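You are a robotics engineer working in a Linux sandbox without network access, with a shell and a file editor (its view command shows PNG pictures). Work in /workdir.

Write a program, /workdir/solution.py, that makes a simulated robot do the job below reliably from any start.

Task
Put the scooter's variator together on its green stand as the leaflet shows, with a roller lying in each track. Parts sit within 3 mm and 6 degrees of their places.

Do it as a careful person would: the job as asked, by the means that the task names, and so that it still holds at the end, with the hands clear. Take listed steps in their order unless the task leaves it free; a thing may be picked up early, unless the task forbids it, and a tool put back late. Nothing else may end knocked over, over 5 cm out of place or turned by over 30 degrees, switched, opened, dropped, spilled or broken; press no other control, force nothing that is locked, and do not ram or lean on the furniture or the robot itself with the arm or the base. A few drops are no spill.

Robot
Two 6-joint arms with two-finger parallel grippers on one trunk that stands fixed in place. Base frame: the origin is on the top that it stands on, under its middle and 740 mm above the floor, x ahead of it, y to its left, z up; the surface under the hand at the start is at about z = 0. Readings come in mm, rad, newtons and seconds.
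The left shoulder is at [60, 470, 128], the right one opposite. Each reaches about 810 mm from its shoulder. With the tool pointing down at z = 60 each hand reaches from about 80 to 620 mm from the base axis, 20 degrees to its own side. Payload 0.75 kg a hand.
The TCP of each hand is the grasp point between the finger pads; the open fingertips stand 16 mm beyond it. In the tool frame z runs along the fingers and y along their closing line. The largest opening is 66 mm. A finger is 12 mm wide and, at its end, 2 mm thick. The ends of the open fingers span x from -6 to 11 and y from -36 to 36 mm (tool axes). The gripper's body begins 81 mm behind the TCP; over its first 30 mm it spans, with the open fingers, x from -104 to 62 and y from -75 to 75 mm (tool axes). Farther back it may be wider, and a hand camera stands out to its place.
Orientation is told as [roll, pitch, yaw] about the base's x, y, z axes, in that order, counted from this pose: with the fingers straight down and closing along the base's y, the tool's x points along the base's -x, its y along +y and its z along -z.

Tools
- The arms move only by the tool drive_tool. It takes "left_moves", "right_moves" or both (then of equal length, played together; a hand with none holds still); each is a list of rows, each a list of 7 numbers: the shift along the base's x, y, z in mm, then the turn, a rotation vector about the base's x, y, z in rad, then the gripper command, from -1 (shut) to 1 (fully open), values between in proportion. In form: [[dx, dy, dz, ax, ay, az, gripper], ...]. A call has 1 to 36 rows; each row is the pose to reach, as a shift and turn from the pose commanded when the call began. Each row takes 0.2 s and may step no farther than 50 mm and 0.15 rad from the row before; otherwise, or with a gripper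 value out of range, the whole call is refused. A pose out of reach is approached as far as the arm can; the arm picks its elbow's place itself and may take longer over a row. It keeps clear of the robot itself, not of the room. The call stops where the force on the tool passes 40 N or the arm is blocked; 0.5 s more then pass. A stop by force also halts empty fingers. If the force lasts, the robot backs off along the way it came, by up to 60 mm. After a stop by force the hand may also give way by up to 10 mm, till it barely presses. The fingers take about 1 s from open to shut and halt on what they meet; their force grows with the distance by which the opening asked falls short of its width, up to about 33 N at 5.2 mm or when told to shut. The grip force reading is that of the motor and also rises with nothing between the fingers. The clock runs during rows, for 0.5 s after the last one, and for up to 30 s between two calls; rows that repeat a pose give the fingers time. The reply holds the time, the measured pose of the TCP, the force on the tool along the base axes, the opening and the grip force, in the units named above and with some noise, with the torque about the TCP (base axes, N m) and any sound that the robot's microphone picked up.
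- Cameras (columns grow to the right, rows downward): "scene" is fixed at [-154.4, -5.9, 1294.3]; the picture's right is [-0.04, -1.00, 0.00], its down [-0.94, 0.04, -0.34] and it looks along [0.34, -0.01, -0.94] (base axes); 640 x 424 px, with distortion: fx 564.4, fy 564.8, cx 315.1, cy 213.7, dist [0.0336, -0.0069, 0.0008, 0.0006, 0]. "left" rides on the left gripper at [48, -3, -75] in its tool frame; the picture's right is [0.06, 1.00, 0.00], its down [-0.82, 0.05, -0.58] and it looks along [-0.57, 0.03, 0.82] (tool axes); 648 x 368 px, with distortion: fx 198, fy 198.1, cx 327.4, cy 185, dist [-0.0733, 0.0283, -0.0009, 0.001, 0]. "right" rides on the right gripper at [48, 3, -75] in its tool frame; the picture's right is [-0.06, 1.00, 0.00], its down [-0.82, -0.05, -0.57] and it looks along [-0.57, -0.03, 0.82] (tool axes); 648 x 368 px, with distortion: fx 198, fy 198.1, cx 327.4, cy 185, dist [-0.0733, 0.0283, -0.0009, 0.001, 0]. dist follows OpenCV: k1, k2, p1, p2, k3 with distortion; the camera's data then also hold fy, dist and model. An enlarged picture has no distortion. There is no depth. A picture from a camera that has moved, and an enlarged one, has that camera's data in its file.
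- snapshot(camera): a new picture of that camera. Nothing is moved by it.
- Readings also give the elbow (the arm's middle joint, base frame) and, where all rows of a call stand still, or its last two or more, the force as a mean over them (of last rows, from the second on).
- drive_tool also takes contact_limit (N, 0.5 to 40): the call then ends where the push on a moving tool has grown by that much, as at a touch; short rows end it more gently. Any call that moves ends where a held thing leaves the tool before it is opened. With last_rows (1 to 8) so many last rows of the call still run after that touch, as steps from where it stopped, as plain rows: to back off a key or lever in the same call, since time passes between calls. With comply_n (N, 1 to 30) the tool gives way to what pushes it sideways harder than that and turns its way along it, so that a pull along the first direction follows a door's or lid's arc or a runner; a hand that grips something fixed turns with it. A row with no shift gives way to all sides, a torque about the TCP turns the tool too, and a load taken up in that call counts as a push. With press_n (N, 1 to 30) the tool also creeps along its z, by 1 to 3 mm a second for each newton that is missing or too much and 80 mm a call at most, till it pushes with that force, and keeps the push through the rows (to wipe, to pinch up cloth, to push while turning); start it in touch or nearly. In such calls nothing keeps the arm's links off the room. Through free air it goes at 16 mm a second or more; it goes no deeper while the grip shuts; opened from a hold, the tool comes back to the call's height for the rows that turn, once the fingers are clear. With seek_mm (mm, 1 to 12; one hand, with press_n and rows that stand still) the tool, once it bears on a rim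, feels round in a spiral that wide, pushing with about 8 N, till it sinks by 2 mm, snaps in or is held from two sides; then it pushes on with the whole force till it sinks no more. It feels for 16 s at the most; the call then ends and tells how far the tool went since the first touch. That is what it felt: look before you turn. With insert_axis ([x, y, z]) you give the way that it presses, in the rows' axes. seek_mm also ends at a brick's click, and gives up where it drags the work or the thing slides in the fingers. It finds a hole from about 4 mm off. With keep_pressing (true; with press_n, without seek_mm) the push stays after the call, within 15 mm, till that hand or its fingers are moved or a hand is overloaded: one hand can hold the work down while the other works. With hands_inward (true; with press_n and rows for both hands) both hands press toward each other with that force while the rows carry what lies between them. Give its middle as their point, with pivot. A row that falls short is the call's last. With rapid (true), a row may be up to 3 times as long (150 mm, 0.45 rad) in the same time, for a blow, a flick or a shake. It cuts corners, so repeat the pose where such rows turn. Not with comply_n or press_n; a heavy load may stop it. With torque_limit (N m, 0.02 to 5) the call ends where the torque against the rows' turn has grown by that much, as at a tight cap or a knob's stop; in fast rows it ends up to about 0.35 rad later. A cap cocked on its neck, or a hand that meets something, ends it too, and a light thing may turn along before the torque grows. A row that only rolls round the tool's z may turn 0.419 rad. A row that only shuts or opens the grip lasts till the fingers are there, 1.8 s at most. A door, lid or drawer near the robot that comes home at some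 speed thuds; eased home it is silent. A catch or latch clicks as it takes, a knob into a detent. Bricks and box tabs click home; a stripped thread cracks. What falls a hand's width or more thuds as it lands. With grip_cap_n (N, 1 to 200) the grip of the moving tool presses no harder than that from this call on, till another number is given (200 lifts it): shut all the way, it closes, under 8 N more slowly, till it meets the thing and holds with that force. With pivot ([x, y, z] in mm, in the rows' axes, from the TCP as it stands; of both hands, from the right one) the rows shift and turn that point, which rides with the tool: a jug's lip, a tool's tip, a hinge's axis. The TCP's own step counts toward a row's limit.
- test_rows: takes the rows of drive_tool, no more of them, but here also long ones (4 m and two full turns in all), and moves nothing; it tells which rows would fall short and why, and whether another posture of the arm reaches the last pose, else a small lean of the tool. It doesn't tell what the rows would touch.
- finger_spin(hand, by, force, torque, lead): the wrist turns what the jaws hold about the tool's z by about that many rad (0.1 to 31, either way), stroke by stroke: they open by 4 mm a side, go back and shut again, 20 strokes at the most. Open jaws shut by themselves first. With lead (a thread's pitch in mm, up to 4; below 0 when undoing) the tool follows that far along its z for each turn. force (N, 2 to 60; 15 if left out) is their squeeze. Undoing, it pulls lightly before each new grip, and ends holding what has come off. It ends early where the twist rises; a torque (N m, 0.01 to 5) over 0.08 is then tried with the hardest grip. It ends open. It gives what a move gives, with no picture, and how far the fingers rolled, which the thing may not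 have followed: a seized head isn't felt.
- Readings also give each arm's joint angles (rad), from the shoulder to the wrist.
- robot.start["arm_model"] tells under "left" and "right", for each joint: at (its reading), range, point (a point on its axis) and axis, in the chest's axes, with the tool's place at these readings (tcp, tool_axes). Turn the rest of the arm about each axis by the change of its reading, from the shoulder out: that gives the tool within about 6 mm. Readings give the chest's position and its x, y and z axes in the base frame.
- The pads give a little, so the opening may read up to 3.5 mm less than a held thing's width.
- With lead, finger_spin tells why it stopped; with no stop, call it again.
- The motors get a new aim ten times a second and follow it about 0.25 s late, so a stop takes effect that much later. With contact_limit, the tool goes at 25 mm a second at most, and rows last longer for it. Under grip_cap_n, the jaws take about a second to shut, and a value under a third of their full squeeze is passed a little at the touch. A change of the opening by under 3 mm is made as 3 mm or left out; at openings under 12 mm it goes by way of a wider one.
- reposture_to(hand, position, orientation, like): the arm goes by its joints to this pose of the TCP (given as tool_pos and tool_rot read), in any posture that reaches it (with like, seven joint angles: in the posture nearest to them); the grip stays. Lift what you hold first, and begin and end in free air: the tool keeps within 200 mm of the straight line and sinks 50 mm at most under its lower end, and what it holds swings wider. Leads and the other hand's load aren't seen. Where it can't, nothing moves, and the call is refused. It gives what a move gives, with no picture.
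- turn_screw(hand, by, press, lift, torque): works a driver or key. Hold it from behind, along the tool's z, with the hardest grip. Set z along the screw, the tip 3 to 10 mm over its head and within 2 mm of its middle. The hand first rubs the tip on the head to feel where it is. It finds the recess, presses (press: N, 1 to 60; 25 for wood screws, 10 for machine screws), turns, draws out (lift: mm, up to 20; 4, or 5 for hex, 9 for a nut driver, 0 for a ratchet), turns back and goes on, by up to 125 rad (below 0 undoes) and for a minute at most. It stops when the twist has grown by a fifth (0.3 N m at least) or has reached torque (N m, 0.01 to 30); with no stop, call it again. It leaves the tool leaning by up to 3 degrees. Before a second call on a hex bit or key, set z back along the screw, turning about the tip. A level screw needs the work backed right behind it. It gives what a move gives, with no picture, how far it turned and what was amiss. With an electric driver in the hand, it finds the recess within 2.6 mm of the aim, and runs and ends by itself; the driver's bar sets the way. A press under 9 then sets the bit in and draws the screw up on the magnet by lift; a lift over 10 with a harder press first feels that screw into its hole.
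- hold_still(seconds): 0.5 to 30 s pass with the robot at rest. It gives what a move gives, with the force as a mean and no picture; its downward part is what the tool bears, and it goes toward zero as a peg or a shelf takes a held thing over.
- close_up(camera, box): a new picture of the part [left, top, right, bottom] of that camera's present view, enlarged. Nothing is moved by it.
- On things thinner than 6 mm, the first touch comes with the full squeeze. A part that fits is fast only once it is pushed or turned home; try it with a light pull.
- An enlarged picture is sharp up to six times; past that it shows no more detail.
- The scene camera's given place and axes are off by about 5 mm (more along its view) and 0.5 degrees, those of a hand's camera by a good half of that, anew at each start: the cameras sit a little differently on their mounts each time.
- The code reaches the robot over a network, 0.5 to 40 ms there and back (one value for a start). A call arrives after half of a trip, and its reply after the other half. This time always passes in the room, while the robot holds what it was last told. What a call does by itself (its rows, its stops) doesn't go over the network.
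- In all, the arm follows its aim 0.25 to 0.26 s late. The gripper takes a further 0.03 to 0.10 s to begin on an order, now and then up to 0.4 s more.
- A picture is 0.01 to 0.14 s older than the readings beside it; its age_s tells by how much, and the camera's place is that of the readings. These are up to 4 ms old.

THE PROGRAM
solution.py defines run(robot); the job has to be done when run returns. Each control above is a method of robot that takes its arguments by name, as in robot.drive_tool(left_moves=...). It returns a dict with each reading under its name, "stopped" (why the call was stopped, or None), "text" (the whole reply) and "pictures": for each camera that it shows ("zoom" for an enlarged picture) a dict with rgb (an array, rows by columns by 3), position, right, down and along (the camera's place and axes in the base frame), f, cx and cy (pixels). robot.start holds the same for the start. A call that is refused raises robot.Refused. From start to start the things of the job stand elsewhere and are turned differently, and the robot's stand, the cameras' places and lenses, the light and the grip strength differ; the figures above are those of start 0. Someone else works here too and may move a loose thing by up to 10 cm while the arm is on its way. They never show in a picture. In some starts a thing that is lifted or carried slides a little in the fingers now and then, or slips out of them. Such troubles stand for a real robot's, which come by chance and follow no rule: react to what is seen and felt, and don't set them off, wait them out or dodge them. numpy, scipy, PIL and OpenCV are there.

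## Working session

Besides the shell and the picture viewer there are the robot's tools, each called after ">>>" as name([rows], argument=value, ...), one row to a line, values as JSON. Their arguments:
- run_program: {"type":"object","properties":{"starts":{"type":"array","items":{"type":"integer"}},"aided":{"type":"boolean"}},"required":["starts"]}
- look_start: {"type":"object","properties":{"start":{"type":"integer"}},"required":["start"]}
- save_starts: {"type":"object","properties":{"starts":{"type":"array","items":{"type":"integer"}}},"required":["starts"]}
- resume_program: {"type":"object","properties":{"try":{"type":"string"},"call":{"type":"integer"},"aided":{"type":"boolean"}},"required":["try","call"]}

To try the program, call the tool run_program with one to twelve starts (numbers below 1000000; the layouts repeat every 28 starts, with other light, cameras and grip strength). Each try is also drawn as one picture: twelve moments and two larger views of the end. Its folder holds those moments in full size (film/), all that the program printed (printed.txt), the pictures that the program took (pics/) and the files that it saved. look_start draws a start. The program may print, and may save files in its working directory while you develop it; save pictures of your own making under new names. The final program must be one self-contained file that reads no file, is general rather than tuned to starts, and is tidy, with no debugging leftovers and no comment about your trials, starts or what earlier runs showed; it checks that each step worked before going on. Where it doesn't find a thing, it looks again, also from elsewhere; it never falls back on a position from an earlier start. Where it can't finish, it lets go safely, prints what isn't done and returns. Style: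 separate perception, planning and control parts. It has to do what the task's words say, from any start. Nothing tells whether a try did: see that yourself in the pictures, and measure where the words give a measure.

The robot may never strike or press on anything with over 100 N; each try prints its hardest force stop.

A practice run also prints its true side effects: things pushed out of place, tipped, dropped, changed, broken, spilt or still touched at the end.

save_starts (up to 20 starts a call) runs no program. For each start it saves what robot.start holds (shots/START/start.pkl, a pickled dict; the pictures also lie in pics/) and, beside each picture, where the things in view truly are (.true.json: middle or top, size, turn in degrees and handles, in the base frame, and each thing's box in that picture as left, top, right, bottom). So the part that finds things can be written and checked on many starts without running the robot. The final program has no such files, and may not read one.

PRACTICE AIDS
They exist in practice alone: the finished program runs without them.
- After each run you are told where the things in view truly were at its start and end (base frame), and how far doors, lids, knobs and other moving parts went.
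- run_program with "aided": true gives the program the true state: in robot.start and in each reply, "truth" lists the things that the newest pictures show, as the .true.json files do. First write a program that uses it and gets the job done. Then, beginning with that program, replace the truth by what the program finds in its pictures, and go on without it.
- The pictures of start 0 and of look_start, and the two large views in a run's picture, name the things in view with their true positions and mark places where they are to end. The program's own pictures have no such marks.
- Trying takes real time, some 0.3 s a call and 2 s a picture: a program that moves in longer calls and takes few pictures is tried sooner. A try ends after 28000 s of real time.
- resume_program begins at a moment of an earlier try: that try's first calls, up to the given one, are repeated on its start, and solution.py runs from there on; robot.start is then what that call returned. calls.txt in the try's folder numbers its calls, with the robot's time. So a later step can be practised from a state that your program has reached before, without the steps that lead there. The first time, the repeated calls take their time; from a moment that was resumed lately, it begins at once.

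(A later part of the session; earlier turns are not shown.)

```bash
cd /workdir && cat src/j_job.py
```

```text
# ----------------------------------------------------------------------------------------------
# Control: getting about and looking
# ----------------------------------------------------------------------------------------------

# Looks for the pulley: target in the robot's frame, distance, yaw.
OVERVIEWS = (((300, -130, 0), 360, 0), ((260, -60, 0), 310, 10), ((340, -230, 0), 330, 20), ((300, -130, 0), 300, 90))
# Looks at the pulley: distance, yaw, slant.
SIGHTS = {'right': ((220, 70, 30), (200, 150, 10), (200, -60, 10)), 'left': ((330, -70, 40), (360, -92, 52))}
# Looks into the pulley: distance, yaw, slant.
INSPECTIONS = ((135, 50, 0), (135, 140, 12), (135, -30, 12))
# Looks over the work top: arm, target in the robot's frame, distance, yaw, slant.
OUTLOOKS = ([(0, (280, y, 0), 340, 90, slant) for y, slant in ((-30, 15), (-200, 5), (-370, 0))]
            + [(1, (280, y, 0), 340, -90, slant) for y, slant in ((130, 5), (290, 0))])
FURTHER_OUTLOOKS = [(int(y > 0), (x, y, 0), 280, yaw, slant) for y in (-320, -180, -40, 100, 240, 380)
                    for x, yaw, slant in ((430, 0, 25), (130, -110 * np.sign(y), 20))]


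class Scout:
    """Moves the arms clear of all things, and keeps the scene up to date with what their cameras show."""

    def __init__(self, robot):
        self.robot, self.calibration, self.scene = robot, Calibration(robot.start), Scene()
        self.arms = [Arm(robot, side, self.calibration) for side in SIDES]
        self.busy, self.letdowns, self.pulley_lost, self.searched = None, [], False, False

    def terrain(self, without=None):
        return Terrain(self.calibration.base, self.scene, without)

    def way(self, arm, goal, opening=0.):
        way = route(arm, self.terrain(), arm.hand(), goal, max(opening, arm.width), arm.load())
        if way is None:
            raise Trouble(f'there is no free way for the {arm.side} hand')
        return way

    def use(self, arm):
        """Gets the other arm out of the way."""
        other = self.busy
        if other not in (None, arm) and np.linalg.norm((other.hand() - other.rest())[:3, 3]) > 30:
            other.go(*self.way(other, other.rest(), other.opening))
        self.busy = arm

    def travel(self, arm, goal):
        """Takes the open hand to a pose in free air; tells whether it got there."""
        if arm.joints_for(goal) is None:
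            return False
        self.use(arm)
        try:
            way = self.way(arm, goal, FULL_OPENING if arm.hand()[2, 3] > 95 else 0)
            if not arm.accepts(*way):
                return False
            arm.go(*way)
            if arm.opening < FULL_OPENING:
                arm.grip(FULL_OPENING)
        except Trouble:
            arm.back_off()
            return False
        return True

    def get_bearings(self):
        """Finds the pulley and the fingers, and from those how the arms truly stand; then the parts."""
        right, left = self.arms
        left.jump(left.posture(left.rest()))
        for target, distance, yaw in OVERVIEWS:
            right.jump(right.posture(vantage(right, apply(self.calibration.base, target), distance, yaw, 5)))
            right.settle()
            overview, joints = right.look(), right.q
            if self.take_sighting(right, *self.spot_pulley(right, overview)):
                break
        else:
            raise Trouble('the pulley was not found')
        for arm in self.arms:
            self.calibrate(arm)
            if arm is right:
                overview.pose = right.camera(joints)
                self.scene.leaflet = find_leaflet(overview)
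            self.survey([outlook for outlook in OUTLOOKS if self.arms[outlook[0]] is arm])

    def calibrate(self, arm):
        """Sights the pulley and the fingers from several sides, and from further ones till enough sightings agree."""
        sights, calibration = SIGHTS[arm.side], self.calibration
        wanted = len(sights) + (arm is self.arms[0])
        for distance, yaw, slant in sights + tuple((d + 20, yaw + 12, slant + 6) for d, yaw, slant in sights):
            if calibration.agreeing(arm.side) < wanted and self.travel(arm, vantage(arm, 50 * Z, distance, yaw, slant)):
                view = arm.look(45 * Z, 70)
                self.take_sighting(arm, view, find_pulley(view, np.eye(4)))
                arm.measure_fingers()
        if calibration.agreeing(arm.side) < wanted - 1:
            raise Trouble(f'the {arm.side} camera does not make out the pulley')

    def spot_pulley(self, arm, overview):
        """A closer view of the green stand that an overview shows, and the pulley's fit in it."""
        stand = find_stand(overview, self.calibration.base)
        view = arm.look(stand + 40 * Z, 100)
        return view, find_pulley(view, pose(point=stand), np.radians(np.arange(0, 360, 10)))

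    def take_sighting(self, arm, view, fit):
        if is_pulley(fit):
            self.calibration.add(arm.side, arm.q, inv(fit.pose) @ view.pose)
        return is_pulley(fit)

    def follow_pulley(self, arm):
        """Notes where the pulley, which may have been shifted, stands now as seen from the hand."""
        pulley, middle = self.scene.pulley, 60 * Z
        view = arm.look(apply(pulley, middle), max([55] + [2 * RADII[part.kind] for part in arm.load()]))
        others = self.scene.bodies()[1:] + [(MESHES[part.kind], arm.hand() @ part.pose) for part in arm.load()]
        fit = match(view, PULLEY, pulley, spread_of(1, 2), 0, others, middle)
        if fit.score < 0.65:
            wider = match(view, PULLEY, pulley, spread_of([1, 1, 5], 8), 15, others, middle,
                          reaches=(14, 10, 8, 6, 5, 4, 3, 3, 3))
            fit = max(fit, wider, key=lambda fit: fit.score)
        self.pulley_lost = not is_pulley(fit)
        if self.pulley_lost:
            raise Trouble('the pulley is not where it was')
        self.scene.pulley = levelled(fit.pose, middle)

    def seek_pulley(self):
        """Looks from high up for the pulley when it has been moved far."""
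        arm, base = self.arms[0], self.calibration.base
        for target, distance, yaw in [(apply(inv(base), self.scene.pulley[:3, 3]), 330, 20), *OVERVIEWS]:
            if self.travel(arm, vantage(arm, apply(base, target), distance, yaw, 5)):
                _, fit = self.spot_pulley(arm, arm.look())
                if is_pulley(fit):
                    self.scene.pulley, self.pulley_lost = levelled(fit.pose, 60 * Z), False
                    return
        raise Trouble('the pulley was not found again')

    def doubts(self, point):
        """How often a part was expected here in vain or gave trouble."""
        return sum(np.linalg.norm((point - other)[:2]) < 15 for other in self.letdowns)

    def is_news(self, point):
        """Whether a part could lie here that is not known yet."""
        x, y, _ = apply(inv(self.calibration.base), point)
        known = any(np.linalg.norm((point - part.pose[:3, 3])[:2]) < RADII[part.kind] + 6 for part in self.scene.parts())
        return (x > -110 and abs(y) < 540 and np.hypot(x, y) > 50 and not known and self.doubts(point) < 4
                and not self.scene.on_leaflet(point) and not (self.scene.on_stand(point) and not self.letdowns))

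    def scan(self, arm, target, radius):
        """Takes a closer look at each spot that may be a missing part."""
        scene = self.scene
        if scene.leaflet is None:
            scene.leaflet = find_leaflet(arm.look())
        wide = arm.look(target, radius)
        for kind in NEEDED:
            spots = [spot for spot in find_spots(wide, kind, target, 280) if self.is_news(spot)]
            for spot in spots[:NEEDED[kind] + 3]:
                kinds = [k for k in dict.fromkeys((kind, 'boss')) if k in scene.missing()]
                if kinds and self.is_news(spot):
                    view = arm.look(spot, RADII[kind] + 30)
                    part = next(filter(None, (recognise(view, k, spot, scene) for k in kinds)), None)
                    if part is None and 'plate' in kinds and scene.on_stand(spot):
                        part = find_leaning(view, 'plate', view.at_height(spot, 42), scene)
                    if part and self.is_news(part.pose[:3, 3]) and not scene.is_in_line(part, view.pose[:3, 3]):
                        scene.loose.append(part)

    def survey(self, outlooks):
        """Looks for missing parts from one outlook after the other until none is missing."""
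        for index, target, distance, yaw, slant in outlooks:
            arm, target = self.arms[index], apply(self.calibration.base, target)
            if self.scene.missing() and self.travel(arm, vantage(arm, target, distance, yaw, slant, 7)):
                self.scan(arm, target, 0.46 * distance)

    def search(self):
        """Looks for what is missing, first round the place where something last went wrong and in the pulley."""
        if self.letdowns:
            target = apply(inv(self.calibration.base), self.letdowns[-1]) * [1, 1, 0]
            index = int(target[1] > 0)
            yaw = np.degrees(heading(target - self.arms[index].chain.points[1]))
            self.survey([(index, target, 290, yaw + turn, 20) for turn in (0, 60)])
            self.search_pulley()
        self.survey(OUTLOOKS + FURTHER_OUTLOOKS)
        self.searched = True

    def look_into_pulley(self, sight):
        """Takes the seating hand to a sight of the pulley (None: where it is); tells whether it got there."""
        arm = self.arms[0]
        there = sight is None or self.travel(arm, vantage(arm, apply(self.scene.pulley, 60 * Z), *sight))
        if there:
            self.follow_pulley(arm)
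        return there

    def search_pulley(self):
        """Looks whether a missing part has fallen into a seat or lies astray in the pulley."""
        arm, scene = self.arms[0], self.scene
        for sight in INSPECTIONS:
            if scene.missing() and self.look_into_pulley(sight):
                for index in scene.vacant():
                    if SEATS[index].kind in scene.missing():
                        self.check_seat(index)
                for kind in scene.missing():
                    fits = [find_stray(arm.look(spot, RADII[kind] + 14), kind, spot, scene)
                            for spot in stray_spots(arm.look(apply(scene.pulley, 62 * Z), 55), kind, scene)]
                    fits = [fit for fit in fits if fit and self.doubts(fit.pose[:3, 3]) < 6]
                    if fits:
                        scene.loose.append(Part(kind, max(fits, key=evidence).pose))

    def check_seat(self, index):
        scene, seat = self.scene, self.scene.seat(index)
        scene.seated.discard(index)
        if is_seated(self.arms[0].look(seat.pose[:3, 3], RADII[seat.kind] + 10), seat, scene.bodies()):
            scene.seated.add(index)

    def inspect(self, indices, sights):
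        """Checks these seats from one sight after the other till all are seen filled."""
        for sight in sights:
            if indices and self.look_into_pulley(sight):
                for index in indices:
                    self.check_seat(index)
                indices = [index for index in indices if index not in self.scene.seated]
        if indices:
            self.letdowns.append(self.scene.pulley[:3, 3])
            raise Trouble(f'a {SEATS[indices[0]].kind} is not seen in its seat')


# ----------------------------------------------------------------------------------------------
# Control: the job, step by step
# ----------------------------------------------------------------------------------------------

# In the pulley the fingertips stay above `lowest_tips` and open by `spare`, clear of its bush, stops and ribs.
# A part has most play if it is aimed `outward` of its seat by so much, as it enters and as it ends.
Fitting = namedtuple('Fitting', 'lowest_tips spare outward')
FITTINGS = {'boss': Fitting(55.7, 4, (0, 0)), 'roller': Fitting(59.3, 2.4, (0.8, 0.8)),
            'slide': Fitting(59.3, 3.5, (-0.7, 0.2)), 'plate': Fitting(66, 5, (0, 0)), 'collar': Fitting(74, 5, (0, 0))}


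class Job(Scout):
    def choose_plan(self, part, seat, approved=None):
        """The best plan that the robot accepts, for the arm of one `approved` before, and the way to its start."""
        terrain = self.terrain()
        planner = Planner(self.arms, self.terrain(part), part, max(self.doubts(part.pose[:3, 3]) - 1, 0))
        plans = (plan for plan in planner.plans(seat) if approved is None or plan.arm is approved.arm)
        for plan in islice(plans, 120):
            arm, hand, load = plan.arm, plan.grasp.hand, [Part(part.kind, inv(plan.grasp.hand) @ part.pose)]
            onward = route(arm, planner.terrain, raised(hand, HOVER + 10), raised(plan.hover, 12), plan.grasp.width, load)
            if onward:
                self.use(arm)
                hover = hover_for(arm, plan.grasp)
                way = route(arm, terrain, arm.hand(), raised(hover, 12), plan.grasp.opening + 8)
                known = approved and is_near(hand, approved.grasp.hand, 3, 0.1)
                if way and (known or arm.accepts(*way, hover, hand)):
                    return plan, way
        self.scene.forget(part)
        raise Trouble(f'there is no way to take a {part.kind}')

    def reach_for(self, part, seat):
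        """Brings a hand over a part and looks at it from there; gives the part as seen and the plan for it."""
        last = None
        for _ in range(6):
            plan, way = self.choose_plan(part, seat, last)
            arm, hover, middle = plan.arm, hover_for(plan.arm, plan.grasp), part.pose[:3, 3]
            if last and is_near(arm.hand(), hover, 12, 0.3):
                return part, plan
            arm.opening = plan.grasp.opening + 8
            arm.come_down(*way[:-1], hover)
            self.scene.forget(part)
            seen = find_again(arm.look(middle, RADII[part.kind] + 12), part, self.scene)
            if seen is None:
                raise Trouble(f'a {part.kind} is not where it was')
            part, last = seen, plan
            self.scene.loose.append(part)
        raise Trouble(f'a {part.kind} looks different each time')

    def pick(self, arm, part, grasp):
        arm.opening = grasp.opening
        arm.align(hover_for(arm, grasp), TIPS, 0.9)
        arm.touch_down(grasp.hand)
        if arm.height_over(grasp.hand, TIPS) > 3.5:
            raise Trouble(f'the fingers do not get round a {part.kind}')
        if np.linalg.norm(arm.miss(grasp.hand, TIPS, arm.q)[:2]) > 1.5:
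            arm.trim(grasp.hand, TIPS, arm.q)
        arm.grip(0)
        if not -4.5 < arm.width - grasp.width < 2.5:
            arm.grip(grasp.opening)
            raise Trouble(f'the fingers missed a {part.kind}')
        self.scene.forget(part)
        arm.held, arm.grasp = Part(part.kind, inv(grasp.hand) @ part.pose), grasp
        outward = self.scene.out_from_under(part) + off_mast(arm, grasp.hand)[:2]
        if outward.any():
            arm.go(shift(*outward, 4) @ arm.hand(), slow=100)
        arm.lift(HOVER + 10)

    def carry(self, arm, hover):
        """Brings the held part to hover somewhere, and looks how it lies in the fingers there."""
        arm.come_down(*self.way(arm, raised(hover, 12))[:-1], hover)
        if not arm.look_at_held():
            raise Trouble(f'a {arm.held.kind} is not in the hand as it should be')

    def put_down(self, arm, release):
        arm.touch_down(raised(release, -0.5))
        self.scene.loose.append(arm.let_go(7))
        arm.lift(HOVER + 15)

    def take_aim(self, arm, index):
        """The hand's pose, turned much as it is, that seats the held part in the pulley as that is seen now."""
        self.follow_pulley(arm)
        return min(seatings(self.scene.seat(index), arm.held.pose),
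                   key=lambda hand: np.linalg.norm(rotvec(inv(hand) @ arm.hand())))

    def push_home(self, arm, seat, release):
        """Feeds the held part in and lowers it as far as the fingers may go; tells whether it got there."""
        lowest_tips, _, outward = FITTINGS[seat.kind]
        entering, ending = (shift(*by * seat.pose[:3, 0]) @ release for by in outward)
        nose = arm.held.pose[:3, 3] + 19 * Z * (seat.kind == 'boss')
        end = max(lowest_tips - release[2, 3], -0.5)
        entered = raised(entering, seat.entry - 6 if seat.entry - 9 > end else end)
        arm.align(raised(entering, seat.entry - 1.5), nose, 0.4, 6)
        arm.dip(entered, nose)
        if not arm.ease_in(entered, nose):
            return False
        if seat.entry - 9 > end:
            arm.lower(raised(ending, end), nose)
            arm.ease_in(raised(ending, end), nose)
        arm.look_at_held(self.scene.bodies())
        return lies_in(seat, arm.hand() @ arm.held.pose, max(end, 0) + 3.5, 9)

    def insert(self, arm, index):
        kind, _, entry = SEATS[index]
        release = self.take_aim(arm, index)
        for _ in range(4):
            arm.come_down(raised(release, entry + 4.5))
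            if not arm.look_at_held():
                raise Trouble(f'the {kind} is not in the hand as it should be')
            release = self.take_aim(arm, index)
            if self.push_home(arm, self.scene.seat(index), release):
                break
            arm.go(raised(arm.hand(), release[2, 3] + entry + 8 - arm.hand()[2, 3]), slow=100)
        else:
            raise Trouble(f'the {kind} does not go in')
        arm.let_go(FITTINGS[kind].spare)
        arm.go(raised(arm.hand(), 16), raised(arm.hand(), 40))
        self.inspect([index], (None, *INSPECTIONS))

    def advance(self, index):
        """Seats a part, or else turns one, brings it nearer or takes a stray one out of the pulley."""
        if self.pulley_lost:
            self.seek_pulley()
        if not self.searched or all(part.kind != SEATS[index].kind for part in self.scene.loose):
            self.search()
        if index in self.scene.seated:
            return
        seat = self.scene.seat(index)
        candidates = self.scene.strays() or [part for part in self.scene.loose if part.kind == seat.kind]
        if not candidates:
            self.letdowns = self.letdowns[-1:] or [self.scene.pulley[:3, 3]]
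            raise Trouble(f'no loose {seat.kind} is in sight')
        part = min(candidates, key=lambda part: 100 * self.doubts(part.pose[:3, 3])
                   + np.linalg.norm((part.pose[:3, 3] - self.arms[0].shoulder())[:2]))
        where = part.pose[:3, 3]
        self.letdowns.append(where)
        part, plan = self.reach_for(part, seat)
        self.pick(plan.arm, part, plan.grasp)
        self.letdowns = [point for point in self.letdowns if np.linalg.norm((point - where)[:2]) > 15]
        arm = plan.arm
        self.carry(arm, plan.hover)
        if plan.spot is None:
            self.insert(arm, index)
        else:
            self.put_down(arm, resting(*arm.held, arm.hand()[:3, :3], plan.spot))

    def recover(self):
        """Gets the busy hand empty and into free air."""
        arm, self.searched = self.busy, False
        where = arm.hand()[:3, 3]
        arm.back_off()
        for part in self.scene.strays():
            self.scene.forget(part)
        if arm.held and arm.width < 5:
            self.letdowns.append(where)
            arm.held = None
        if arm.held:
            planner = Planner(self.arms, self.terrain(), Part(arm.held.kind, arm.hand() @ arm.held.pose))
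            spots = planner.free_spots(arm, True) + planner.free_spots(arm, False)
            ends = (planner.set_down(arm, arm.held.pose, arm.grasp.lean, arm.grasp.opening, spots, drop)
                    for drop in (0, 3, 8))
            release, _ = next(filter(None, ends), (None, None))
            if release is None:
                raise Trouble(f'there is no place to set the {arm.held.kind} down')
            arm.come_down(*self.way(arm, raised(release, 22))[:-1], raised(release, 10))
            self.put_down(arm, release)

    def attempt(self, step, *arguments):
        """Runs a step; tells whether it worked."""
        try:
            step(*arguments)
        except (Trouble, self.robot.Refused) as trouble:
            print('Setback:', trouble)
            return False
        return True

    def assemble(self):
        """Fills the seats in the leaflet's order, and looks over all that the plate will hide before it goes on."""
        setbacks, inspected = [0] * len(SEATS), False
        for _ in range(90):
            index = min(self.scene.vacant(), default=None)
            if index is None or setbacks[index] > 8:
                return
            if SEATS[index].kind == 'plate' and not inspected and not self.pulley_lost:
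                worked = inspected = self.attempt(self.inspect, range(index), INSPECTIONS)
            else:
                worked = self.attempt(self.advance, index)
            setbacks[index] += not worked
            if not worked and not any(self.attempt(self.recover) for _ in range(3)):
                return

    def withdraw(self):
        """Lets go, low over whatever is beneath, of a part that is still held, and takes the hand away."""
        arm = self.busy
        if arm and arm.held:
            points = apply(arm.hand() @ arm.held.pose, MESHES[arm.held.kind].vertices)
            self.put_down(arm, raised(arm.hand(), -self.terrain().headroom(points, 2).min()))
        self.use(None)


def run(robot):
    job = Job(robot)
    if any(job.attempt(job.get_bearings) for _ in range(3)):
        job.assemble()
    job.attempt(job.withdraw)
    undone = [SEATS[index].kind for index in job.scene.vacant()]
    print('Not done; still to be fitted: ' + ', '.join(undone) if undone else 'The variator is put together.')
```

>>> run_program(starts=[305,333,361,389,300,307,310,316])

```text
start 305: the program ran to its end; ended at 598 s after 413 calls; force stops 0; side effects: none; picture: runs/042_start305/film.png
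truly, at the start (base frame, mm): pulley boss middle [183.0, -266.0, 28.0], turned -85.0 degrees; roller weight middle [57.0, 23.0, 9.0], turned -5.0 degrees; roller weight middle [105.0, 46.0, 9.0], turned 48.0 degrees; roller weight middle [126.0, 208.0, 9.0], turned 102.0 degrees; roller weight middle [171.0, -71.0, 18.0], turned -138.0 degrees; roller weight middle [66.0, -80.0, 9.0], turned -115.0 degrees; roller weight middle [290.0, 187.0, 18.0], turned -157.0 degrees; slide piece middle [411.0, -70.0, 17.0], turned -130.0 degrees; slide piece middle [358.0, 144.0, 17.0], turned -81.0 degrees; slide piece middle [325.0, 301.0, 8.0], turned -18.0 degrees; ramp plate middle [260.0, -295.0, 23.0], turned -90.0 degrees; thrust collar middle [364.0, -217.0, 13.0], turned 86.0 degrees; variator pulley middle [275.0, -80.0, 47.0], turned -90.0 degrees; variator job board middle [290.0, -80.0, 15.0], turned -90.0 degrees; leaflet middle [566.0, -85.0, 133.0], turned -91.0 degrees
truly, at the end (base frame, mm): pulley boss middle [275.0, -80.0, 44.0], turned -79.0 degrees; roller weight middle [263.0, -59.0, 54.0], turned -60.0 degrees; roller weight middle [263.0, -100.0, 54.0], turned 60.0 degrees; roller weight middle [287.0, -58.0, 54.0], turned -120.0 degrees; roller weight middle [288.0, -102.0, 54.0], turned -58.0 degrees; slide piece middle [306.0, -62.0, 62.0], turned 30.0 degrees; slide piece middle [245.0, -62.0, 62.0], turned 150.0 degrees; slide piece middle [275.0, -116.0, 62.0], turned -90.0 degrees; ramp plate middle [275.0, -79.0, 69.0], turned -90.0 degrees; thrust collar middle [275.0, -80.0, 78.0], turned 120.0 degrees; yellow cloth middle [254.0, -577.0, 20.0], its own corners [[322.0, -480.0, 1.0], [249.0, -541.0, 1.0], [116.0, -579.0, 1.0],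 [356.0, -653.0, 1.0]], 32% lying open; variator pulley middle [275.0, -80.0, 47.0], turned -90.0 degrees; variator job board middle [290.0, -80.0, 15.0], turned -90.0 degrees; leaflet middle [566.0, -85.0, 133.0], turned -91.0 degrees
The variator is put together.

start 333: the program ran to its end; ended at 617 s after 418 calls; force stops 0; side effects: none; picture: runs/042_start333/film.png
truly, at the start (base frame, mm): pulley boss middle [183.0, -266.0, 28.0], turned -85.0 degrees; roller weight middle [57.0, 23.0, 9.0], turned -5.0 degrees; roller weight middle [105.0, 46.0, 9.0], turned 48.0 degrees; roller weight middle [126.0, 208.0, 9.0], turned 102.0 degrees; roller weight middle [171.0, -71.0, 18.0], turned -138.0 degrees; roller weight middle [66.0, -80.0, 9.0], turned -115.0 degrees; roller weight middle [290.0, 187.0, 18.0], turned -157.0 degrees; slide piece middle [411.0, -70.0, 17.0], turned -130.0 degrees; slide piece middle [358.0, 144.0, 17.0], turned -81.0 degrees; slide piece middle [325.0, 301.0, 8.0], turned -18.0 degrees; ramp plate middle [260.0, -295.0, 23.0], turned -90.0 degrees; thrust collar middle [364.0, -217.0, 13.0], turned 86.0 degrees; variator pulley middle [275.0, -80.0, 47.0], turned -90.0 degrees; variator job board middle [290.0, -80.0, 15.0], turned -90.0 degrees; leaflet middle [566.0, -85.0, 133.0], turned -91.0 degrees
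truly, at the end (base frame, mm): roller weight middle [263.0, -59.0, 54.0], turned 120.0 degrees; roller weight middle [287.0, -101.0, 54.0], turned -60.0 degrees; slide piece middle [306.0, -62.0, 62.0], turned 30.0 degrees; slide piece middle [244.0, -62.0, 62.0], turned 150.0 degrees; slide piece middle [275.0, -115.0, 62.0], turned -90.0 degrees; ramp plate middle [275.0, -80.0, 69.0], turned -90.0 degrees; thrust collar middle [275.0, -80.0, 78.0], turned 116.0 degrees; yellow cloth middle [254.0, -577.0, 20.0], its own corners [[322.0, -480.0, 1.0], [249.0, -541.0, 1.0], [116.0, -579.0, 1.0], [356.0, -653.0, 1.0]], 32% lying open; variator pulley middle [275.0, -80.0, 47.0], turned -90.0 degrees; variator job board middle [290.0, -80.0, 15.0], turned -90.0 degrees; leaflet middle [566.0, -85.0, 133.0], turned -91.0 degrees
The variator is put together.

start 361: the program ran to its end; ended at 601 s after 415 calls; force stops 0; side effects: none; picture: runs/042_start361/film.png
truly, at the start (base frame, mm): pulley boss middle [183.0, -266.0, 28.0], turned -85.0 degrees; roller weight middle [57.0, 23.0, 9.0], turned -5.0 degrees; roller weight middle [105.0, 46.0, 9.0], turned 48.0 degrees; roller weight middle [126.0, 208.0, 9.0], turned 102.0 degrees; roller weight middle [171.0, -71.0, 18.0], turned -139.0 degrees; roller weight middle [66.0, -80.0, 9.0], turned -115.0 degrees; roller weight middle [290.0, 187.0, 18.0], turned -157.0 degrees; slide piece middle [411.0, -70.0, 17.0], turned -130.0 degrees; slide piece middle [358.0, 144.0, 17.0], turned -81.0 degrees; slide piece middle [325.0, 300.0, 8.0], turned -18.0 degrees; ramp plate middle [260.0, -295.0, 23.0], turned -90.0 degrees; thrust collar middle [364.0, -217.0, 13.0], turned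 86.0 degrees; variator pulley middle [275.0, -80.0, 47.0], turned -90.0 degrees; variator job board middle [290.0, -80.0, 15.0], turned -90.0 degrees; leaflet middle [566.0, -85.0, 133.0], turned -91.0 degrees
truly, at the end (base frame, mm): pulley boss middle [275.0, -80.0, 44.0], turned -80.0 degrees; roller weight middle [263.0, -59.0, 54.0], turned -61.0 degrees; roller weight middle [263.0, -100.0, 54.0], turned 60.0 degrees; roller weight middle [287.0, -58.0, 54.0], turned -120.0 degrees; roller weight middle [287.0, -101.0, 54.0], turned -57.0 degrees; slide piece middle [306.0, -62.0, 62.0], turned 30.0 degrees; slide piece middle [245.0, -62.0, 62.0], turned 150.0 degrees; slide piece middle [275.0, -115.0, 62.0], turned -90.0 degrees; ramp plate middle [275.0, -79.0, 69.0], turned -90.0 degrees; thrust collar middle [275.0, -80.0, 78.0], turned 113.0 degrees; yellow cloth middle [254.0, -578.0, 20.0], its own corners [[321.0, -480.0, 1.0], [249.0, -541.0, 1.0], [116.0, -579.0, 1.0], [356.0, -653.0, 1.0]], 32% lying open; variator pulley middle [275.0, -80.0, 47.0], turned -90.0 degrees; variator job board middle [290.0, -80.0, 15.0], turned -90.0 degrees; leaflet middle [566.0, -85.0, 133.0], turned -91.0 degrees
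The variator is put together.

start 389: the program ran to its end; ended at 637 s after 422 calls; force stops 0; side effects: none; picture: runs/042_start389/film.png
truly, at the start (base frame, mm): pulley boss middle [183.0, -266.0, 28.0], turned -85.0 degrees; roller weight middle [57.0, 23.0, 9.0], turned -5.0 degrees; roller weight middle [105.0, 46.0, 9.0], turned 48.0 degrees; roller weight middle [126.0, 208.0, 9.0], turned 102.0 degrees; roller weight middle [171.0, -71.0, 18.0], turned -138.0 degrees; roller weight middle [290.0, 187.0, 18.0], turned -157.0 degrees; slide piece middle [411.0, -70.0, 17.0], turned -130.0 degrees; slide piece middle [358.0, 144.0, 17.0], turned -81.0 degrees; slide piece middle [325.0, 301.0, 8.0], turned -18.0 degrees; ramp plate middle [260.0, -295.0, 23.0], turned -90.0 degrees; thrust collar middle [364.0, -217.0, 13.0], turned 86.0 degrees; variator pulley middle [275.0, -80.0, 47.0], turned -90.0 degrees; variator job board middle [290.0, -80.0, 15.0], turned -90.0 degrees; leaflet middle [566.0, -85.0, 133.0], turned -91.0 degrees
truly, at the end (base frame, mm): roller weight middle [263.0, -58.0, 54.0], turned 117.0 degrees; roller weight middle [287.0, -102.0, 54.0], turned -58.0 degrees; slide piece middle [306.0, -62.0, 62.0], turned 30.0 degrees; slide piece middle [244.0, -62.0, 62.0], turned 150.0 degrees; slide piece middle [275.0, -115.0, 62.0], turned -90.0 degrees; ramp plate middle [275.0, -79.0, 69.0], turned -90.0 degrees; thrust collar middle [275.0, -80.0, 78.0], turned 113.0 degrees; yellow cloth middle [254.0, -577.0, 20.0], its own corners [[322.0, -480.0, 1.0], [249.0, -541.0, 1.0], [116.0, -579.0, 1.0], [356.0, -653.0, 1.0]], 32% lying open; variator pulley middle [275.0, -80.0, 47.0], turned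 -90.0 degrees; variator job board middle [290.0, -80.0, 15.0], turned -90.0 degrees; leaflet middle [566.0, -85.0, 133.0], turned -91.0 degrees
The variator is put together.

start 300: the program ran to its end; ended at 636 s after 417 calls; force stops 0; side effects: none; picture: runs/042_start300/film.png
truly, at the start (base frame, mm): pulley boss middle [84.0, -30.0, 19.0], turned -77.0 degrees; roller weight middle [46.0, 65.0, 9.0], turned -149.0 degrees; roller weight middle [156.0, 91.0, 18.0], turned -89.0 degrees; roller weight middle [249.0, 207.0, 18.0], turned -165.0 degrees; roller weight middle [159.0, -172.0, 18.0], turned 25.0 degrees; roller weight middle [112.0, 33.0, 9.0], turned -51.0 degrees; roller weight middle [170.0, 193.0, 18.0], turned -168.0 degrees; slide piece middle [405.0, -74.0, 17.0], turned 176.0 degrees; slide piece middle [421.0, 104.0, 17.0], turned -62.0 degrees; slide piece middle [369.0, 82.0, 17.0], turned 157.0 degrees; ramp plate middle [260.0, -295.0, 23.0], turned -90.0 degrees; thrust collar middle [405.0, -219.0, 13.0], turned 28.0 degrees; variator pulley middle [275.0, -80.0, 47.0], turned -90.0 degrees; variator job board middle [290.0, -80.0, 15.0], turned -90.0 degrees; leaflet middle [552.0, -25.0, 133.0], turned -93.0 degrees
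truly, at the end (base frame, mm): pulley boss middle [275.0, -80.0, 44.0], turned -79.0 degrees; roller weight middle [250.0, -80.0, 54.0], turned 180.0 degrees; roller weight middle [287.0, -100.0, 54.0], turned -60.0 degrees; roller weight middle [300.0, -80.0, 54.0], turned 0.0 degrees; roller weight middle [287.0, -59.0, 54.0], turned -120.0 degrees; roller weight middle [263.0, -100.0, 54.0], turned -120.0 degrees; slide piece middle [306.0, -62.0, 62.0], turned 30.0 degrees; slide piece middle [275.0, -115.0, 62.0], turned -90.0 degrees; slide piece middle [244.0, -62.0, 62.0], turned 150.0 degrees; ramp plate middle [275.0, -79.0, 69.0], turned -90.0 degrees; thrust collar middle [275.0, -80.0, 78.0], turned 55.0 degrees; yellow cloth middle [254.0, -577.0, 20.0], its own corners [[322.0, -480.0, 1.0], [249.0, -541.0, 1.0], [116.0, -579.0, 1.0], [356.0, -653.0, 1.0]], 32% lying open; variator pulley middle [275.0, -80.0, 47.0], turned -90.0 degrees; variator job board middle [290.0, -80.0, 15.0], turned -90.0 degrees
The variator is put together.

start 307: the program ran to its end; ended at 715 s after 462 calls; force stops 0; side effects: none; picture: runs/042_start307/film.png
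truly, at the start (base frame, mm): pulley boss middle [119.0, -300.0, 10.0], turned 91.0 degrees; roller weight middle [142.0, 72.0, 9.0], turned 16.0 degrees; roller weight middle [200.0, 175.0, 18.0], turned -90.0 degrees; roller weight middle [128.0, -101.0, 9.0], turned 24.0 degrees; roller weight middle [159.0, -68.0, 18.0], turned -27.0 degrees; roller weight middle [133.0, 179.0, 7.0], turned -111.0 degrees; slide piece middle [425.0, -218.0, 17.0], turned 33.0 degrees; slide piece middle [353.0, 311.0, 8.0], turned 84.0 degrees; slide piece middle [450.0, 134.0, 6.0], turned 79.0 degrees; ramp plate middle [260.0, -295.0, 23.0], turned -90.0 degrees; thrust collar middle [377.0, -79.0, 13.0], turned 138.0 degrees; variator pulley middle [275.0, -80.0, 47.0], turned -90.0 degrees; variator job board middle [290.0, -80.0, 15.0], turned -90.0 degrees; leaflet middle [558.0, -91.0, 133.0], turned -87.0 degrees
truly, at the end (base frame, mm): roller weight middle [251.0, -80.0, 54.0], turned 0.0 degrees; roller weight middle [263.0, -59.0, 54.0], turned -60.0 degrees; roller weight middle [287.0, -101.0, 54.0], turned -60.0 degrees; roller weight middle [287.0, -59.0, 54.0], turned 60.0 degrees; slide piece middle [306.0, -63.0, 62.0], turned 30.0 degrees; slide piece middle [275.0, -115.0, 62.0], turned -90.0 degrees; slide piece middle [244.0, -62.0, 62.0], turned 150.0 degrees; ramp plate middle [275.0, -80.0, 69.0], turned -90.0 degrees; thrust collar middle [275.0, -80.0, 78.0], turned 164.0 degrees; yellow cloth middle [254.0, -577.0, 20.0], its own corners [[322.0, -480.0, 1.0], [249.0, -541.0, 1.0], [116.0, -579.0, 1.0], [356.0, -653.0, 1.0]], 32% lying open; variator pulley middle [275.0, -80.0, 47.0], turned -90.0 degrees; variator job board middle [290.0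, -80.0, 15.0], turned -90.0 degrees; leaflet middle [558.0, -91.0, 133.0], turned -87.0 degrees
Setback: a boss is not where it was
The variator is put together.

start 310: the program ran to its end; ended at 626 s after 409 calls; force stops 0; side effects: none; picture: runs/042_start310/film.png
truly, at the start (base frame, mm): pulley boss middle [247.0, -225.0, 28.0], turned 72.0 degrees; roller weight middle [71.0, 18.0, 9.0], turned 20.0 degrees; roller weight middle [105.0, -125.0, 9.0], turned 68.0 degrees; roller weight middle [225.0, 183.0, 18.0], turned -136.0 degrees; roller weight middle [106.0, 147.0, 9.0], turned 124.0 degrees; roller weight middle [84.0, -68.0, 9.0], turned 67.0 degrees; roller weight middle [188.0, 205.0, 18.0], turned 95.0 degrees; slide piece middle [293.0, 40.0, 17.0], turned 75.0 degrees; slide piece middle [319.0, 135.0, 17.0], turned 61.0 degrees; slide piece middle [413.0, 98.0, 17.0], turned 121.0 degrees; ramp plate middle [260.0, -295.0, 23.0], turned -90.0 degrees; thrust collar middle [385.0, 39.0, 13.0], turned -3.0 degrees; variator pulley middle [275.0, -80.0, 47.0], turned -90.0 degrees; variator job board middle [290.0, -80.0, 15.0], turned -90.0 degrees; leaflet middle [566.0, -54.0, 133.0], turned -91.0 degrees
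truly, at the end (base frame, mm): roller weight middle [263.0, -59.0, 54.0], turned 120.0 degrees; roller weight middle [287.0, -101.0, 54.0], turned -60.0 degrees; slide piece middle [306.0, -62.0, 62.0], turned 30.0 degrees; slide piece middle [245.0, -62.0, 62.0], turned 150.0 degrees; slide piece middle [275.0, -115.0, 62.0], turned -90.0 degrees; ramp plate middle [275.0, -79.0, 69.0], turned -90.0 degrees; thrust collar middle [275.0, -80.0, 78.0], turned -27.0 degrees; yellow cloth middle [254.0, -577.0, 20.0], its own corners [[322.0, -480.0, 1.0], [249.0, -541.0, 1.0], [116.0, -579.0, 1.0], [356.0, -653.0, 1.0]], 32% lying open; variator pulley middle [275.0, -80.0, 47.0], turned -90.0 degrees; variator job board middle [290.0, -80.0, 15.0], turned -90.0 degrees
Setback: the fingers missed a roller
Setback: a roller is not where it was
The variator is put together.

start 316: the program ran to its end; ended at 648 s after 422 calls; force stops 0; side effects: none; picture: runs/042_start316/film.png
truly, at the start (base frame, mm): pulley boss middle [170.0, 24.0, 19.0], turned 159.0 degrees; roller weight middle [75.0, -36.0, 9.0], turned -2.0 degrees; roller weight middle [284.0, 115.0, 18.0], turned -94.0 degrees; roller weight middle [250.0, 175.0, 18.0], turned -90.0 degrees; roller weight middle [150.0, -185.0, 9.0], turned 125.0 degrees; roller weight middle [240.0, 23.0, 18.0], turned -71.0 degrees; roller weight middle [345.0, 172.0, 18.0], turned 120.0 degrees; slide piece middle [458.0, -68.0, 17.0], turned -169.0 degrees; slide piece middle [468.0, 86.0, 17.0], turned 157.0 degrees; slide piece middle [428.0, 106.0, 17.0], turned -83.0 degrees; ramp plate middle [310.0, -295.0, 23.0], turned -90.0 degrees; thrust collar middle [428.0, -206.0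, 13.0], turned -176.0 degrees; variator pulley middle [325.0, -80.0, 47.0], turned -90.0 degrees; variator job board middle [340.0, -80.0, 15.0], turned -90.0 degrees; leaflet middle [603.0, -128.0, 133.0], turned -89.0 degrees
truly, at the end (base frame, mm): roller weight middle [300.0, -80.0, 54.0], turned 179.0 degrees; roller weight middle [313.0, -101.0, 54.0], turned -120.0 degrees; roller weight middle [313.0, -58.0, 54.0], turned -60.0 degrees; roller weight middle [338.0, -102.0, 54.0], turned 120.0 degrees; slide piece middle [355.0, -62.0, 62.0], turned 30.0 degrees; slide piece middle [325.0, -115.0, 62.0], turned -90.0 degrees; slide piece middle [294.0, -62.0, 62.0], turned 150.0 degrees; ramp plate middle [325.0, -80.0, 69.0], turned -89.0 degrees; thrust collar middle [325.0, -80.0, 78.0], turned -149.0 degrees; yellow cloth middle [304.0, -577.0, 20.0], its own corners [[372.0, -480.0, 1.0], [299.0, -541.0, 1.0], [166.0, -579.0, 1.0], [406.0, -653.0, 1.0]], 32% lying open; variator pulley middle [325.0, -80.0, 47.0], turned -90.0 degrees; variator job board middle [340.0, -80.0, 15.0], turned -90.0 degrees; leaflet middle [603.0, -128.0, 133.0], turned -89.0 degrees
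The variator is put together.
```

```bash
cd /workdir && cat dev/dr.sh && cat dev/lg.sh && for d in runs/042_*; do echo $d $(grep -c SHORT $d/log.txt) $(grep -c STOPPED $d/log.txt) $(grep -c test_rows $d/log.txt); done; grep -h "SHORT\|STOPPED" runs/042_*/log.txt | cut -c1-260 | head -20
```

```text
#!/bin/bash
for d in /workdir/runs/$1_start*; do echo "== $(basename $d)"; grep "INJECT drop\|PRINT\|stray .*-> (\|Error" $d/log.txt | grep -v "injected" | sed 's/  */ /g; s/PRINT Setback://; s/INJECT//' | cut -c1-${W:-110} | head -${N:-30}; done
#!/bin/bash
# lg.sh RUN [from to] : compact log
f=/workdir/runs/$1/log.txt
awk -v a=${2:-0} -v b=${3:-99999} '$1+0>=a && $1+0<=b' $f | sed 's/  */ /g' | grep -v "${X:-^$}" | cut -c1-${W:-130}
runs/042_start300 0 0 3
runs/042_start305 0 0 13
runs/042_start307 0 0 5
runs/042_start310 0 0 1
runs/042_start316 0 0 2
runs/042_start333 0 0 16
runs/042_start361 0 0 9
runs/042_start389 0 0 11
```

```bash
cd /workdir && cat src/i_arm.py
```

```text
# ----------------------------------------------------------------------------------------------
# Control: one arm with soft, sticking joints, its fingers and its camera
# ----------------------------------------------------------------------------------------------

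FULL_OPENING = 66.
BIAS_LIMITS = np.array([5, 15, 12, 6, 7, 6]) / 1000
SHOULDER, WRIST, TIPS = np.eye(6)[1], np.eye(6)[3:], np.zeros(3)


class Trouble(Exception):
    """A step did not work out."""


class Arm:
    """Moves the hand (origin midway between the fingertips) to true poses in the pulley's frame."""

    def __init__(self, robot, side, calibration):
        self.robot, self.side, self.calibration = robot, side, calibration
        self.chain = calibration.chains[side]
        self.hand_in_camera = inv(calibration.mounts[side]) @ shift(5, 0, 13)
        self.lens = View(robot.start['pictures'][side])
        self.opening, self.bias, self.finger_score = FULL_OPENING, np.zeros(6), 0.5
        self.held = self.grasp = None
        self.note(robot.start)
        self.command = self.q + self.resistance(self.q)[0]

    def note(self, reply):
        self.q, self.width = self.chain.joints_of(reply), reply[self.side + '_width']

    def camera(self, q=None):
        return self.calibration.camera(self.side, self.q if q is None else q)

    def hand(self, q=None):
        return self.camera(q) @ self.hand_in_camera

    def shoulder(self):
        return apply(self.calibration.base, self.chain.points[1])

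    def hub(self):
        """A point in free air from which the hand gets everywhere."""
        return apply(self.calibration.base, [260, np.sign(self.chain.points[1, 1]) * 130, 150])

    def rest(self):
        """Where the hand waits, out of the other's way."""
        return self.calibration.base @ pose(DOWN, [290, np.sign(self.chain.points[1, 1]) * 400, 220])

    def joints_for(self, hand, near=None):
        """The joint readings at which the hand truly has this pose; None if it is out of reach."""
        offsets = self.calibration.offsets[self.side]
        tool = inv(self.calibration.base) @ hand @ inv(self.calibration.mounts[self.side] @ self.hand_in_camera)
        q = self.chain.upright_posture(tool) if near is None else self.chain.solve(tool, near + offsets)
        return None if q is None else q - offsets

    def posture(self, hand):
        """The joint readings for a pose that has been planned, or that lies close by the hand."""
        q = self.joints_for(hand)
        if q is None and np.linalg.norm((hand - self.hand())[:3, 3]) < 60:
            q = self.joints_for(hand, self.q)
        if q is None:
            raise Trouble(f"a pose is out of the {self.side} arm's reach")
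        return q

    def resistance(self, q):
        """How far the command has to lead each joint: against its load, and against its friction."""
        levers = -self.chain.jacobian(q)[1][5] / 100
        load = np.array([0, 5.2, 0, 0, 0, 0]) - levers * [0, 5.2, 3.7, 6, 5.5, 0]
        friction = np.array([5.2, 0, 0, 3, 3.1, 6.5]) + np.abs(levers) * [0, 2.9, 3.05, 0, 0, 0]
        return load / 1000 + self.bias, friction / 1000

    def learn(self, lag):
        self.bias = np.clip(self.bias + lag, -BIAS_LIMITS, BIAS_LIMITS)

    def rows_for(self, commands):
        """Rows for drive_tool through these joint commands, none too long, each with its command."""
        rows, last = [], self.command
        for command in commands:
            step = pose_step(inv(self.chain.forward(last)) @ self.chain.forward(command))
            count = int(1 + max(np.linalg.norm(step[:3]) / 0.145, np.linalg.norm(step[3:]) / 48))
            rows += [last + (command - last) * k / count for k in range(1, count + 1)]
            last = command
        return rows

    def moves_to(self, tools):
        origin, grip = self.chain.forward(self.command), float(np.clip(2 * self.opening / FULL_OPENING - 1, -1, 1))
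        return {self.side + '_moves': [[*(tool[:3, 3] - origin[:3, 3]).tolist(), *rotvec(tool @ inv(origin)).tolist(), grip]
                                       for tool in tools]}

    def send(self, commands):
        rows = self.rows_for(commands)
        for first in range(0, len(rows), 36):
            reply = self.robot.drive_tool(**self.moves_to(map(self.chain.forward, rows[first:first + 36])))
            self.note(reply)
            self.command = rows[first:first + 36][-1]
            if reply['stopped'] or any('out of reach' in key for key in reply):
                self.command = self.q + self.resistance(self.q)[0]
                raise Trouble(f"the {self.side} arm was stopped: {reply['stopped'] or 'it can go no farther'}")

    def follow(self, path):
        """Runs through these joint readings, one a row, and leaves each joint at rest in its play."""
        commands, last, lead = [], self.q, np.zeros(6)
        for q in path:
            load, friction = self.resistance(q)
            if np.abs(q - last).max() > 1e-6:
                lead = np.clip((q - last) / 0.0005, -1, 1) * (np.abs(q - last) > 0.0002)
            commands.append(q + load + lead * friction)
            last = q
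        self.send(commands + [commands[-1], last + load])

    def line(self, start, goal, slow=0.):
        """Joint readings along a straight line between two sets of them; the last `slow` mm go slowly."""
        a, b = self.hand(start)[:3, 3], self.hand(goal)[:3, 3]
        length = max(np.linalg.norm(b - a), 1e-6)
        turn = 4 * max(np.linalg.norm(rotvec(inv(self.hand(q)) @ self.hand(q + (goal - start) / 4)))
                       for q in (start, (start + goal) / 2))
        share = max(1 - slow / length, 0)
        fast, gentle = int(np.ceil(share * max(length / 38, turn / 0.125))), int(np.ceil(min(slow, length) / 3))
        path = []
        for t in np.r_[np.linspace(0, share, fast + 1)[1:], np.linspace(share, 1, gentle + 1)[1:]]:
            between = start + (goal - start) * t
            q = self.joints_for(pose(self.hand(between)[:3, :3], a + (b - a) * t), between)
            path.append(between if q is None or np.abs(q - between).max() > 0.7 else q)
        return path

    def path_through(self, goals, slow=0.):
        path = [self.q]
        for k, goal in enumerate(goals, 1):
            q = self.posture(goal)
            path += self.line(path[-1], q, slow if k == len(goals) else 0) + [q] * (k < len(goals))
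        return path[1:]

    def accepts(self, *goals):
        """Whether the robot will let the hand pass through these poses, even if it strays a little towards the mast."""
        path = self.path_through(goals, HOVER + 12)[::-1]
        tools = [self.chain.forward(q + self.resistance(q)[0]) for q in path[::len(path) // 36 + 1][::-1]]
        reply = self.robot.test_rows(**self.moves_to(shift(*-6 * unit(tool[:2, 3])) @ tool for tool in tools))
        return not any('fall short' in key for key in reply)

    def go(self, *goals, slow=0.):
        """Moves along straight lines through these poses."""
        self.follow(self.path_through(goals, slow))
        if np.linalg.norm(self.hand()[:3, 3] - goals[-1][:3, 3]) > 20:
            raise Trouble(f'the {self.side} hand did not get where it should')

    def come_down(self, *goals):
        """Ends a way with a slow descent in free air, and learns from it how far the joints sag."""
        above = raised(goals[-1], 12)
        self.go(*goals[:-1], above, goals[-1], slow=13)
        aim = self.posture(goals[-1])
        moved = np.abs(aim - self.posture(above)) > 0.006
        self.learn(0.5 * (aim - self.q) * moved)

    def height_over(self, goal, point):
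        return (apply(self.hand(), point) - apply(goal, point))[2]

    def dipped(self, by):
        """The joint readings once the shoulder alone has lowered the hand by this much."""
        return self.q + SHOULDER * 0.01 * by / (self.hand() - self.hand(self.q + 0.01 * SHOULDER))[2, 3]

    def miss(self, goal, point, q):
        """How far a point that rides with the hand is from plumb over its place, and the turn lacking (mm at 30 mm)."""
        hand = self.hand(q)
        return np.r_[(apply(goal, point) - apply(hand, point))[:2], 30 * rotvec(goal @ inv(hand))[2]]

    def wrist_step(self, goal, point, q):
        """The change of the wrist's joints, which stick least, that makes up for the miss at these readings."""
        miss = self.miss(goal, point, q)
        slopes = np.array([miss - self.miss(goal, point, q + 1e-4 * joint) for joint in WRIST]) / 1e-4
        return np.linalg.solve(slopes @ slopes.T + 20 * np.eye(3), slopes @ miss) @ WRIST

    def sway(self, q, swing, pace, count):
        """Sways the wrist ever less widely about these readings, which frees it, and a part, from friction."""
        load, friction = self.resistance(q)
        middle = q + load + SHOULDER * friction * (q[1] > self.q[1] + 0.001)
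        offsets = [(1 - k / count) * np.sign(np.cos(k * pace + np.radians([-45, 45, 135]))) for k in range(count + 1)]
        self.send([middle + swing * (offset * [0.8, 1, 1.2]) @ WRIST for offset in offsets] + [q + load])

    def trim(self, goal, point, q):
        aim = self.q + self.wrist_step(goal, point, q)
        self.sway(aim, 0.017, np.pi, 10)
        self.learn(0.3 * np.clip(aim - self.q, -0.004, 0.004) * WRIST.sum(0))

    def align(self, goal, point, tolerance, over=0.):
        """Sets the hand `over` a goal so that a point that rides with it gets there by the shoulder alone."""
        for attempt in range(10):
            height = self.height_over(goal, point)
            q = self.dipped(height * (over > 0))
            tilt, miss = angle_between(self.hand()[:3, 2], goal[:3, 2]), self.miss(goal, point, q)
            if np.linalg.norm(miss[:2]) > 4 or tilt > 0.04 or (over and not -3 < height - over < 5):
                self.come_down(raised(goal, over))
            elif np.linalg.norm(miss) > tolerance * (1 + attempt / 4):
                self.trim(goal, point, q)
            else:
                return
        raise Trouble(f'the {self.side} hand does not settle where it should')

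    def dip(self, goal, point):
        """Lowers a point that rides with the hand by the shoulder alone, so that no other joint jerks it aside."""
        height = self.height_over(goal, point)
        self.follow(np.linspace(self.q, self.dipped(height), int(abs(height) / 2.5) + 2)[1:])

    def lower(self, goal, point):
        """Takes a point that rides with the hand slowly to its place, turning only in the arm's own plane."""
        axis = self.calibration.base[:3, :3] @ self.chain.frames(self.q)[2][1]
        hand = turned(self.hand(), rot(axis * (axis @ rotvec(goal @ inv(self.hand())))))
        self.go(shift(*(apply(goal, point) - apply(hand, point))) @ hand, slow=100)

    def touch_down(self, goal):
        """Lowers the fingertips to a goal, urging them on if friction holds them a little short of it."""
        self.lower(goal, TIPS)
        short = self.height_over(goal, TIPS)
        if 1.8 < short < 8:
            self.dip(raised(goal, -min(0.6 * short, 2.5)), TIPS)

    def ease_in(self, goal, point):
        """Presses lightly and sways while a held part stands on an edge short of its goal; tells whether it is there."""
        for swing in (0.018, 0.027):
            height = self.height_over(goal, point)
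            if height > 1.8:
                q = self.dipped(min(height, 4))
                self.sway(q + self.wrist_step(goal, point, self.dipped(1)), swing, np.pi / 2, 16)
                if 3.5 < self.height_over(goal, point) < height - 2:
                    self.lower(goal, point)
        return self.height_over(goal, point) < 1.8

    def lift(self, by):
        """Raises the hand by this much, or as nearly as the arm reaches."""
        goals = (raised(self.hand(), share * by) for share in (1, 0.7, 0.4))
        goal = next((goal for goal in goals if self.joints_for(goal) is not None), None)
        if goal is not None:
            self.go(goal)

    def jump(self, q):
        """Goes to these joint readings in free air by the robot's own way, which also makes the command known."""
        q = q + self.resistance(q)[0]
        tool = self.chain.forward(q)
        angles = Rotation.from_matrix(tool[:3, :3] @ DOWN).as_euler('xyz')
        reply = self.robot.reposture_to(hand=self.side, position=tool[:3, 3].tolist(),
                                        orientation=angles.tolist(), like=np.insert(q, 2, 0).tolist())
        self.note(reply)
        self.command = q

    def settle(self):
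        """Waits for the arm, which after a wide move comes to rest later than its readings do."""
        self.note(self.robot.hold_still(seconds=3))

    def back_off(self):
        """Gets the hand up into free air and the command known again."""
        if self.hand()[2, 3] < 125:
            self.lift(35)
        self.bias = np.zeros(6)
        self.jump(self.q)

    def load(self):
        return [self.held] if self.held else []

    def let_go(self, spare):
        """Opens the fingers by this much; gives the part where it is left."""
        part, self.held = Part(self.held.kind, self.hand() @ self.held.pose), None
        self.grip(self.grasp.width + spare)
        return part

    def grip(self, opening):
        self.opening = opening
        self.send([self.command])

    def look(self, point=None, radius=None):
        """An enlarged picture that shows `radius` mm round a point, or else the whole view."""
        camera, size = self.camera(), self.lens.size
        if point is None:
            picture = self.robot.snapshot(camera=self.side)['pictures'][self.side]
        else:
            seen = apply(inv(camera), point)
            half = size / size[1] * np.clip(radius * self.lens.f[1] / max(seen[2], 1), size[1] / 12, size[1] / 2)
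            middle = np.clip(self.lens.project(seen), half, size - half)
            box = np.round(np.r_[middle - half, middle + half]).astype(int).tolist()
            picture = self.robot.close_up(camera=self.side, box=box)['pictures']['zoom']
        view = View(picture)
        view.pose, view.covers = camera, [(finger_mesh(self.width), self.hand_in_camera)]
        return view

    def measure_fingers(self):
        if self.finger_score < 0.9:
            fit = find_fingers(self.look(self.hand()[:3, 3], 33), self.hand_in_camera, self.width)
            if fit.score > self.finger_score:
                self.hand_in_camera, self.finger_score = fit.pose, fit.score

    def look_at_held(self, others=()):
        """Notes how the part lies in the fingers now; tells whether it was seen there."""
        kind, expected = self.held
        for radius in (6, 15) * (self.width > 5):
            view = self.look(apply(self.hand(), expected[:3, 3]), RADII[kind] + radius)
            place = find_held(view, kind, self.hand(), expected, others, radius)
            if place is not None:
                self.held = Part(kind, place)
                return True
        return False
```

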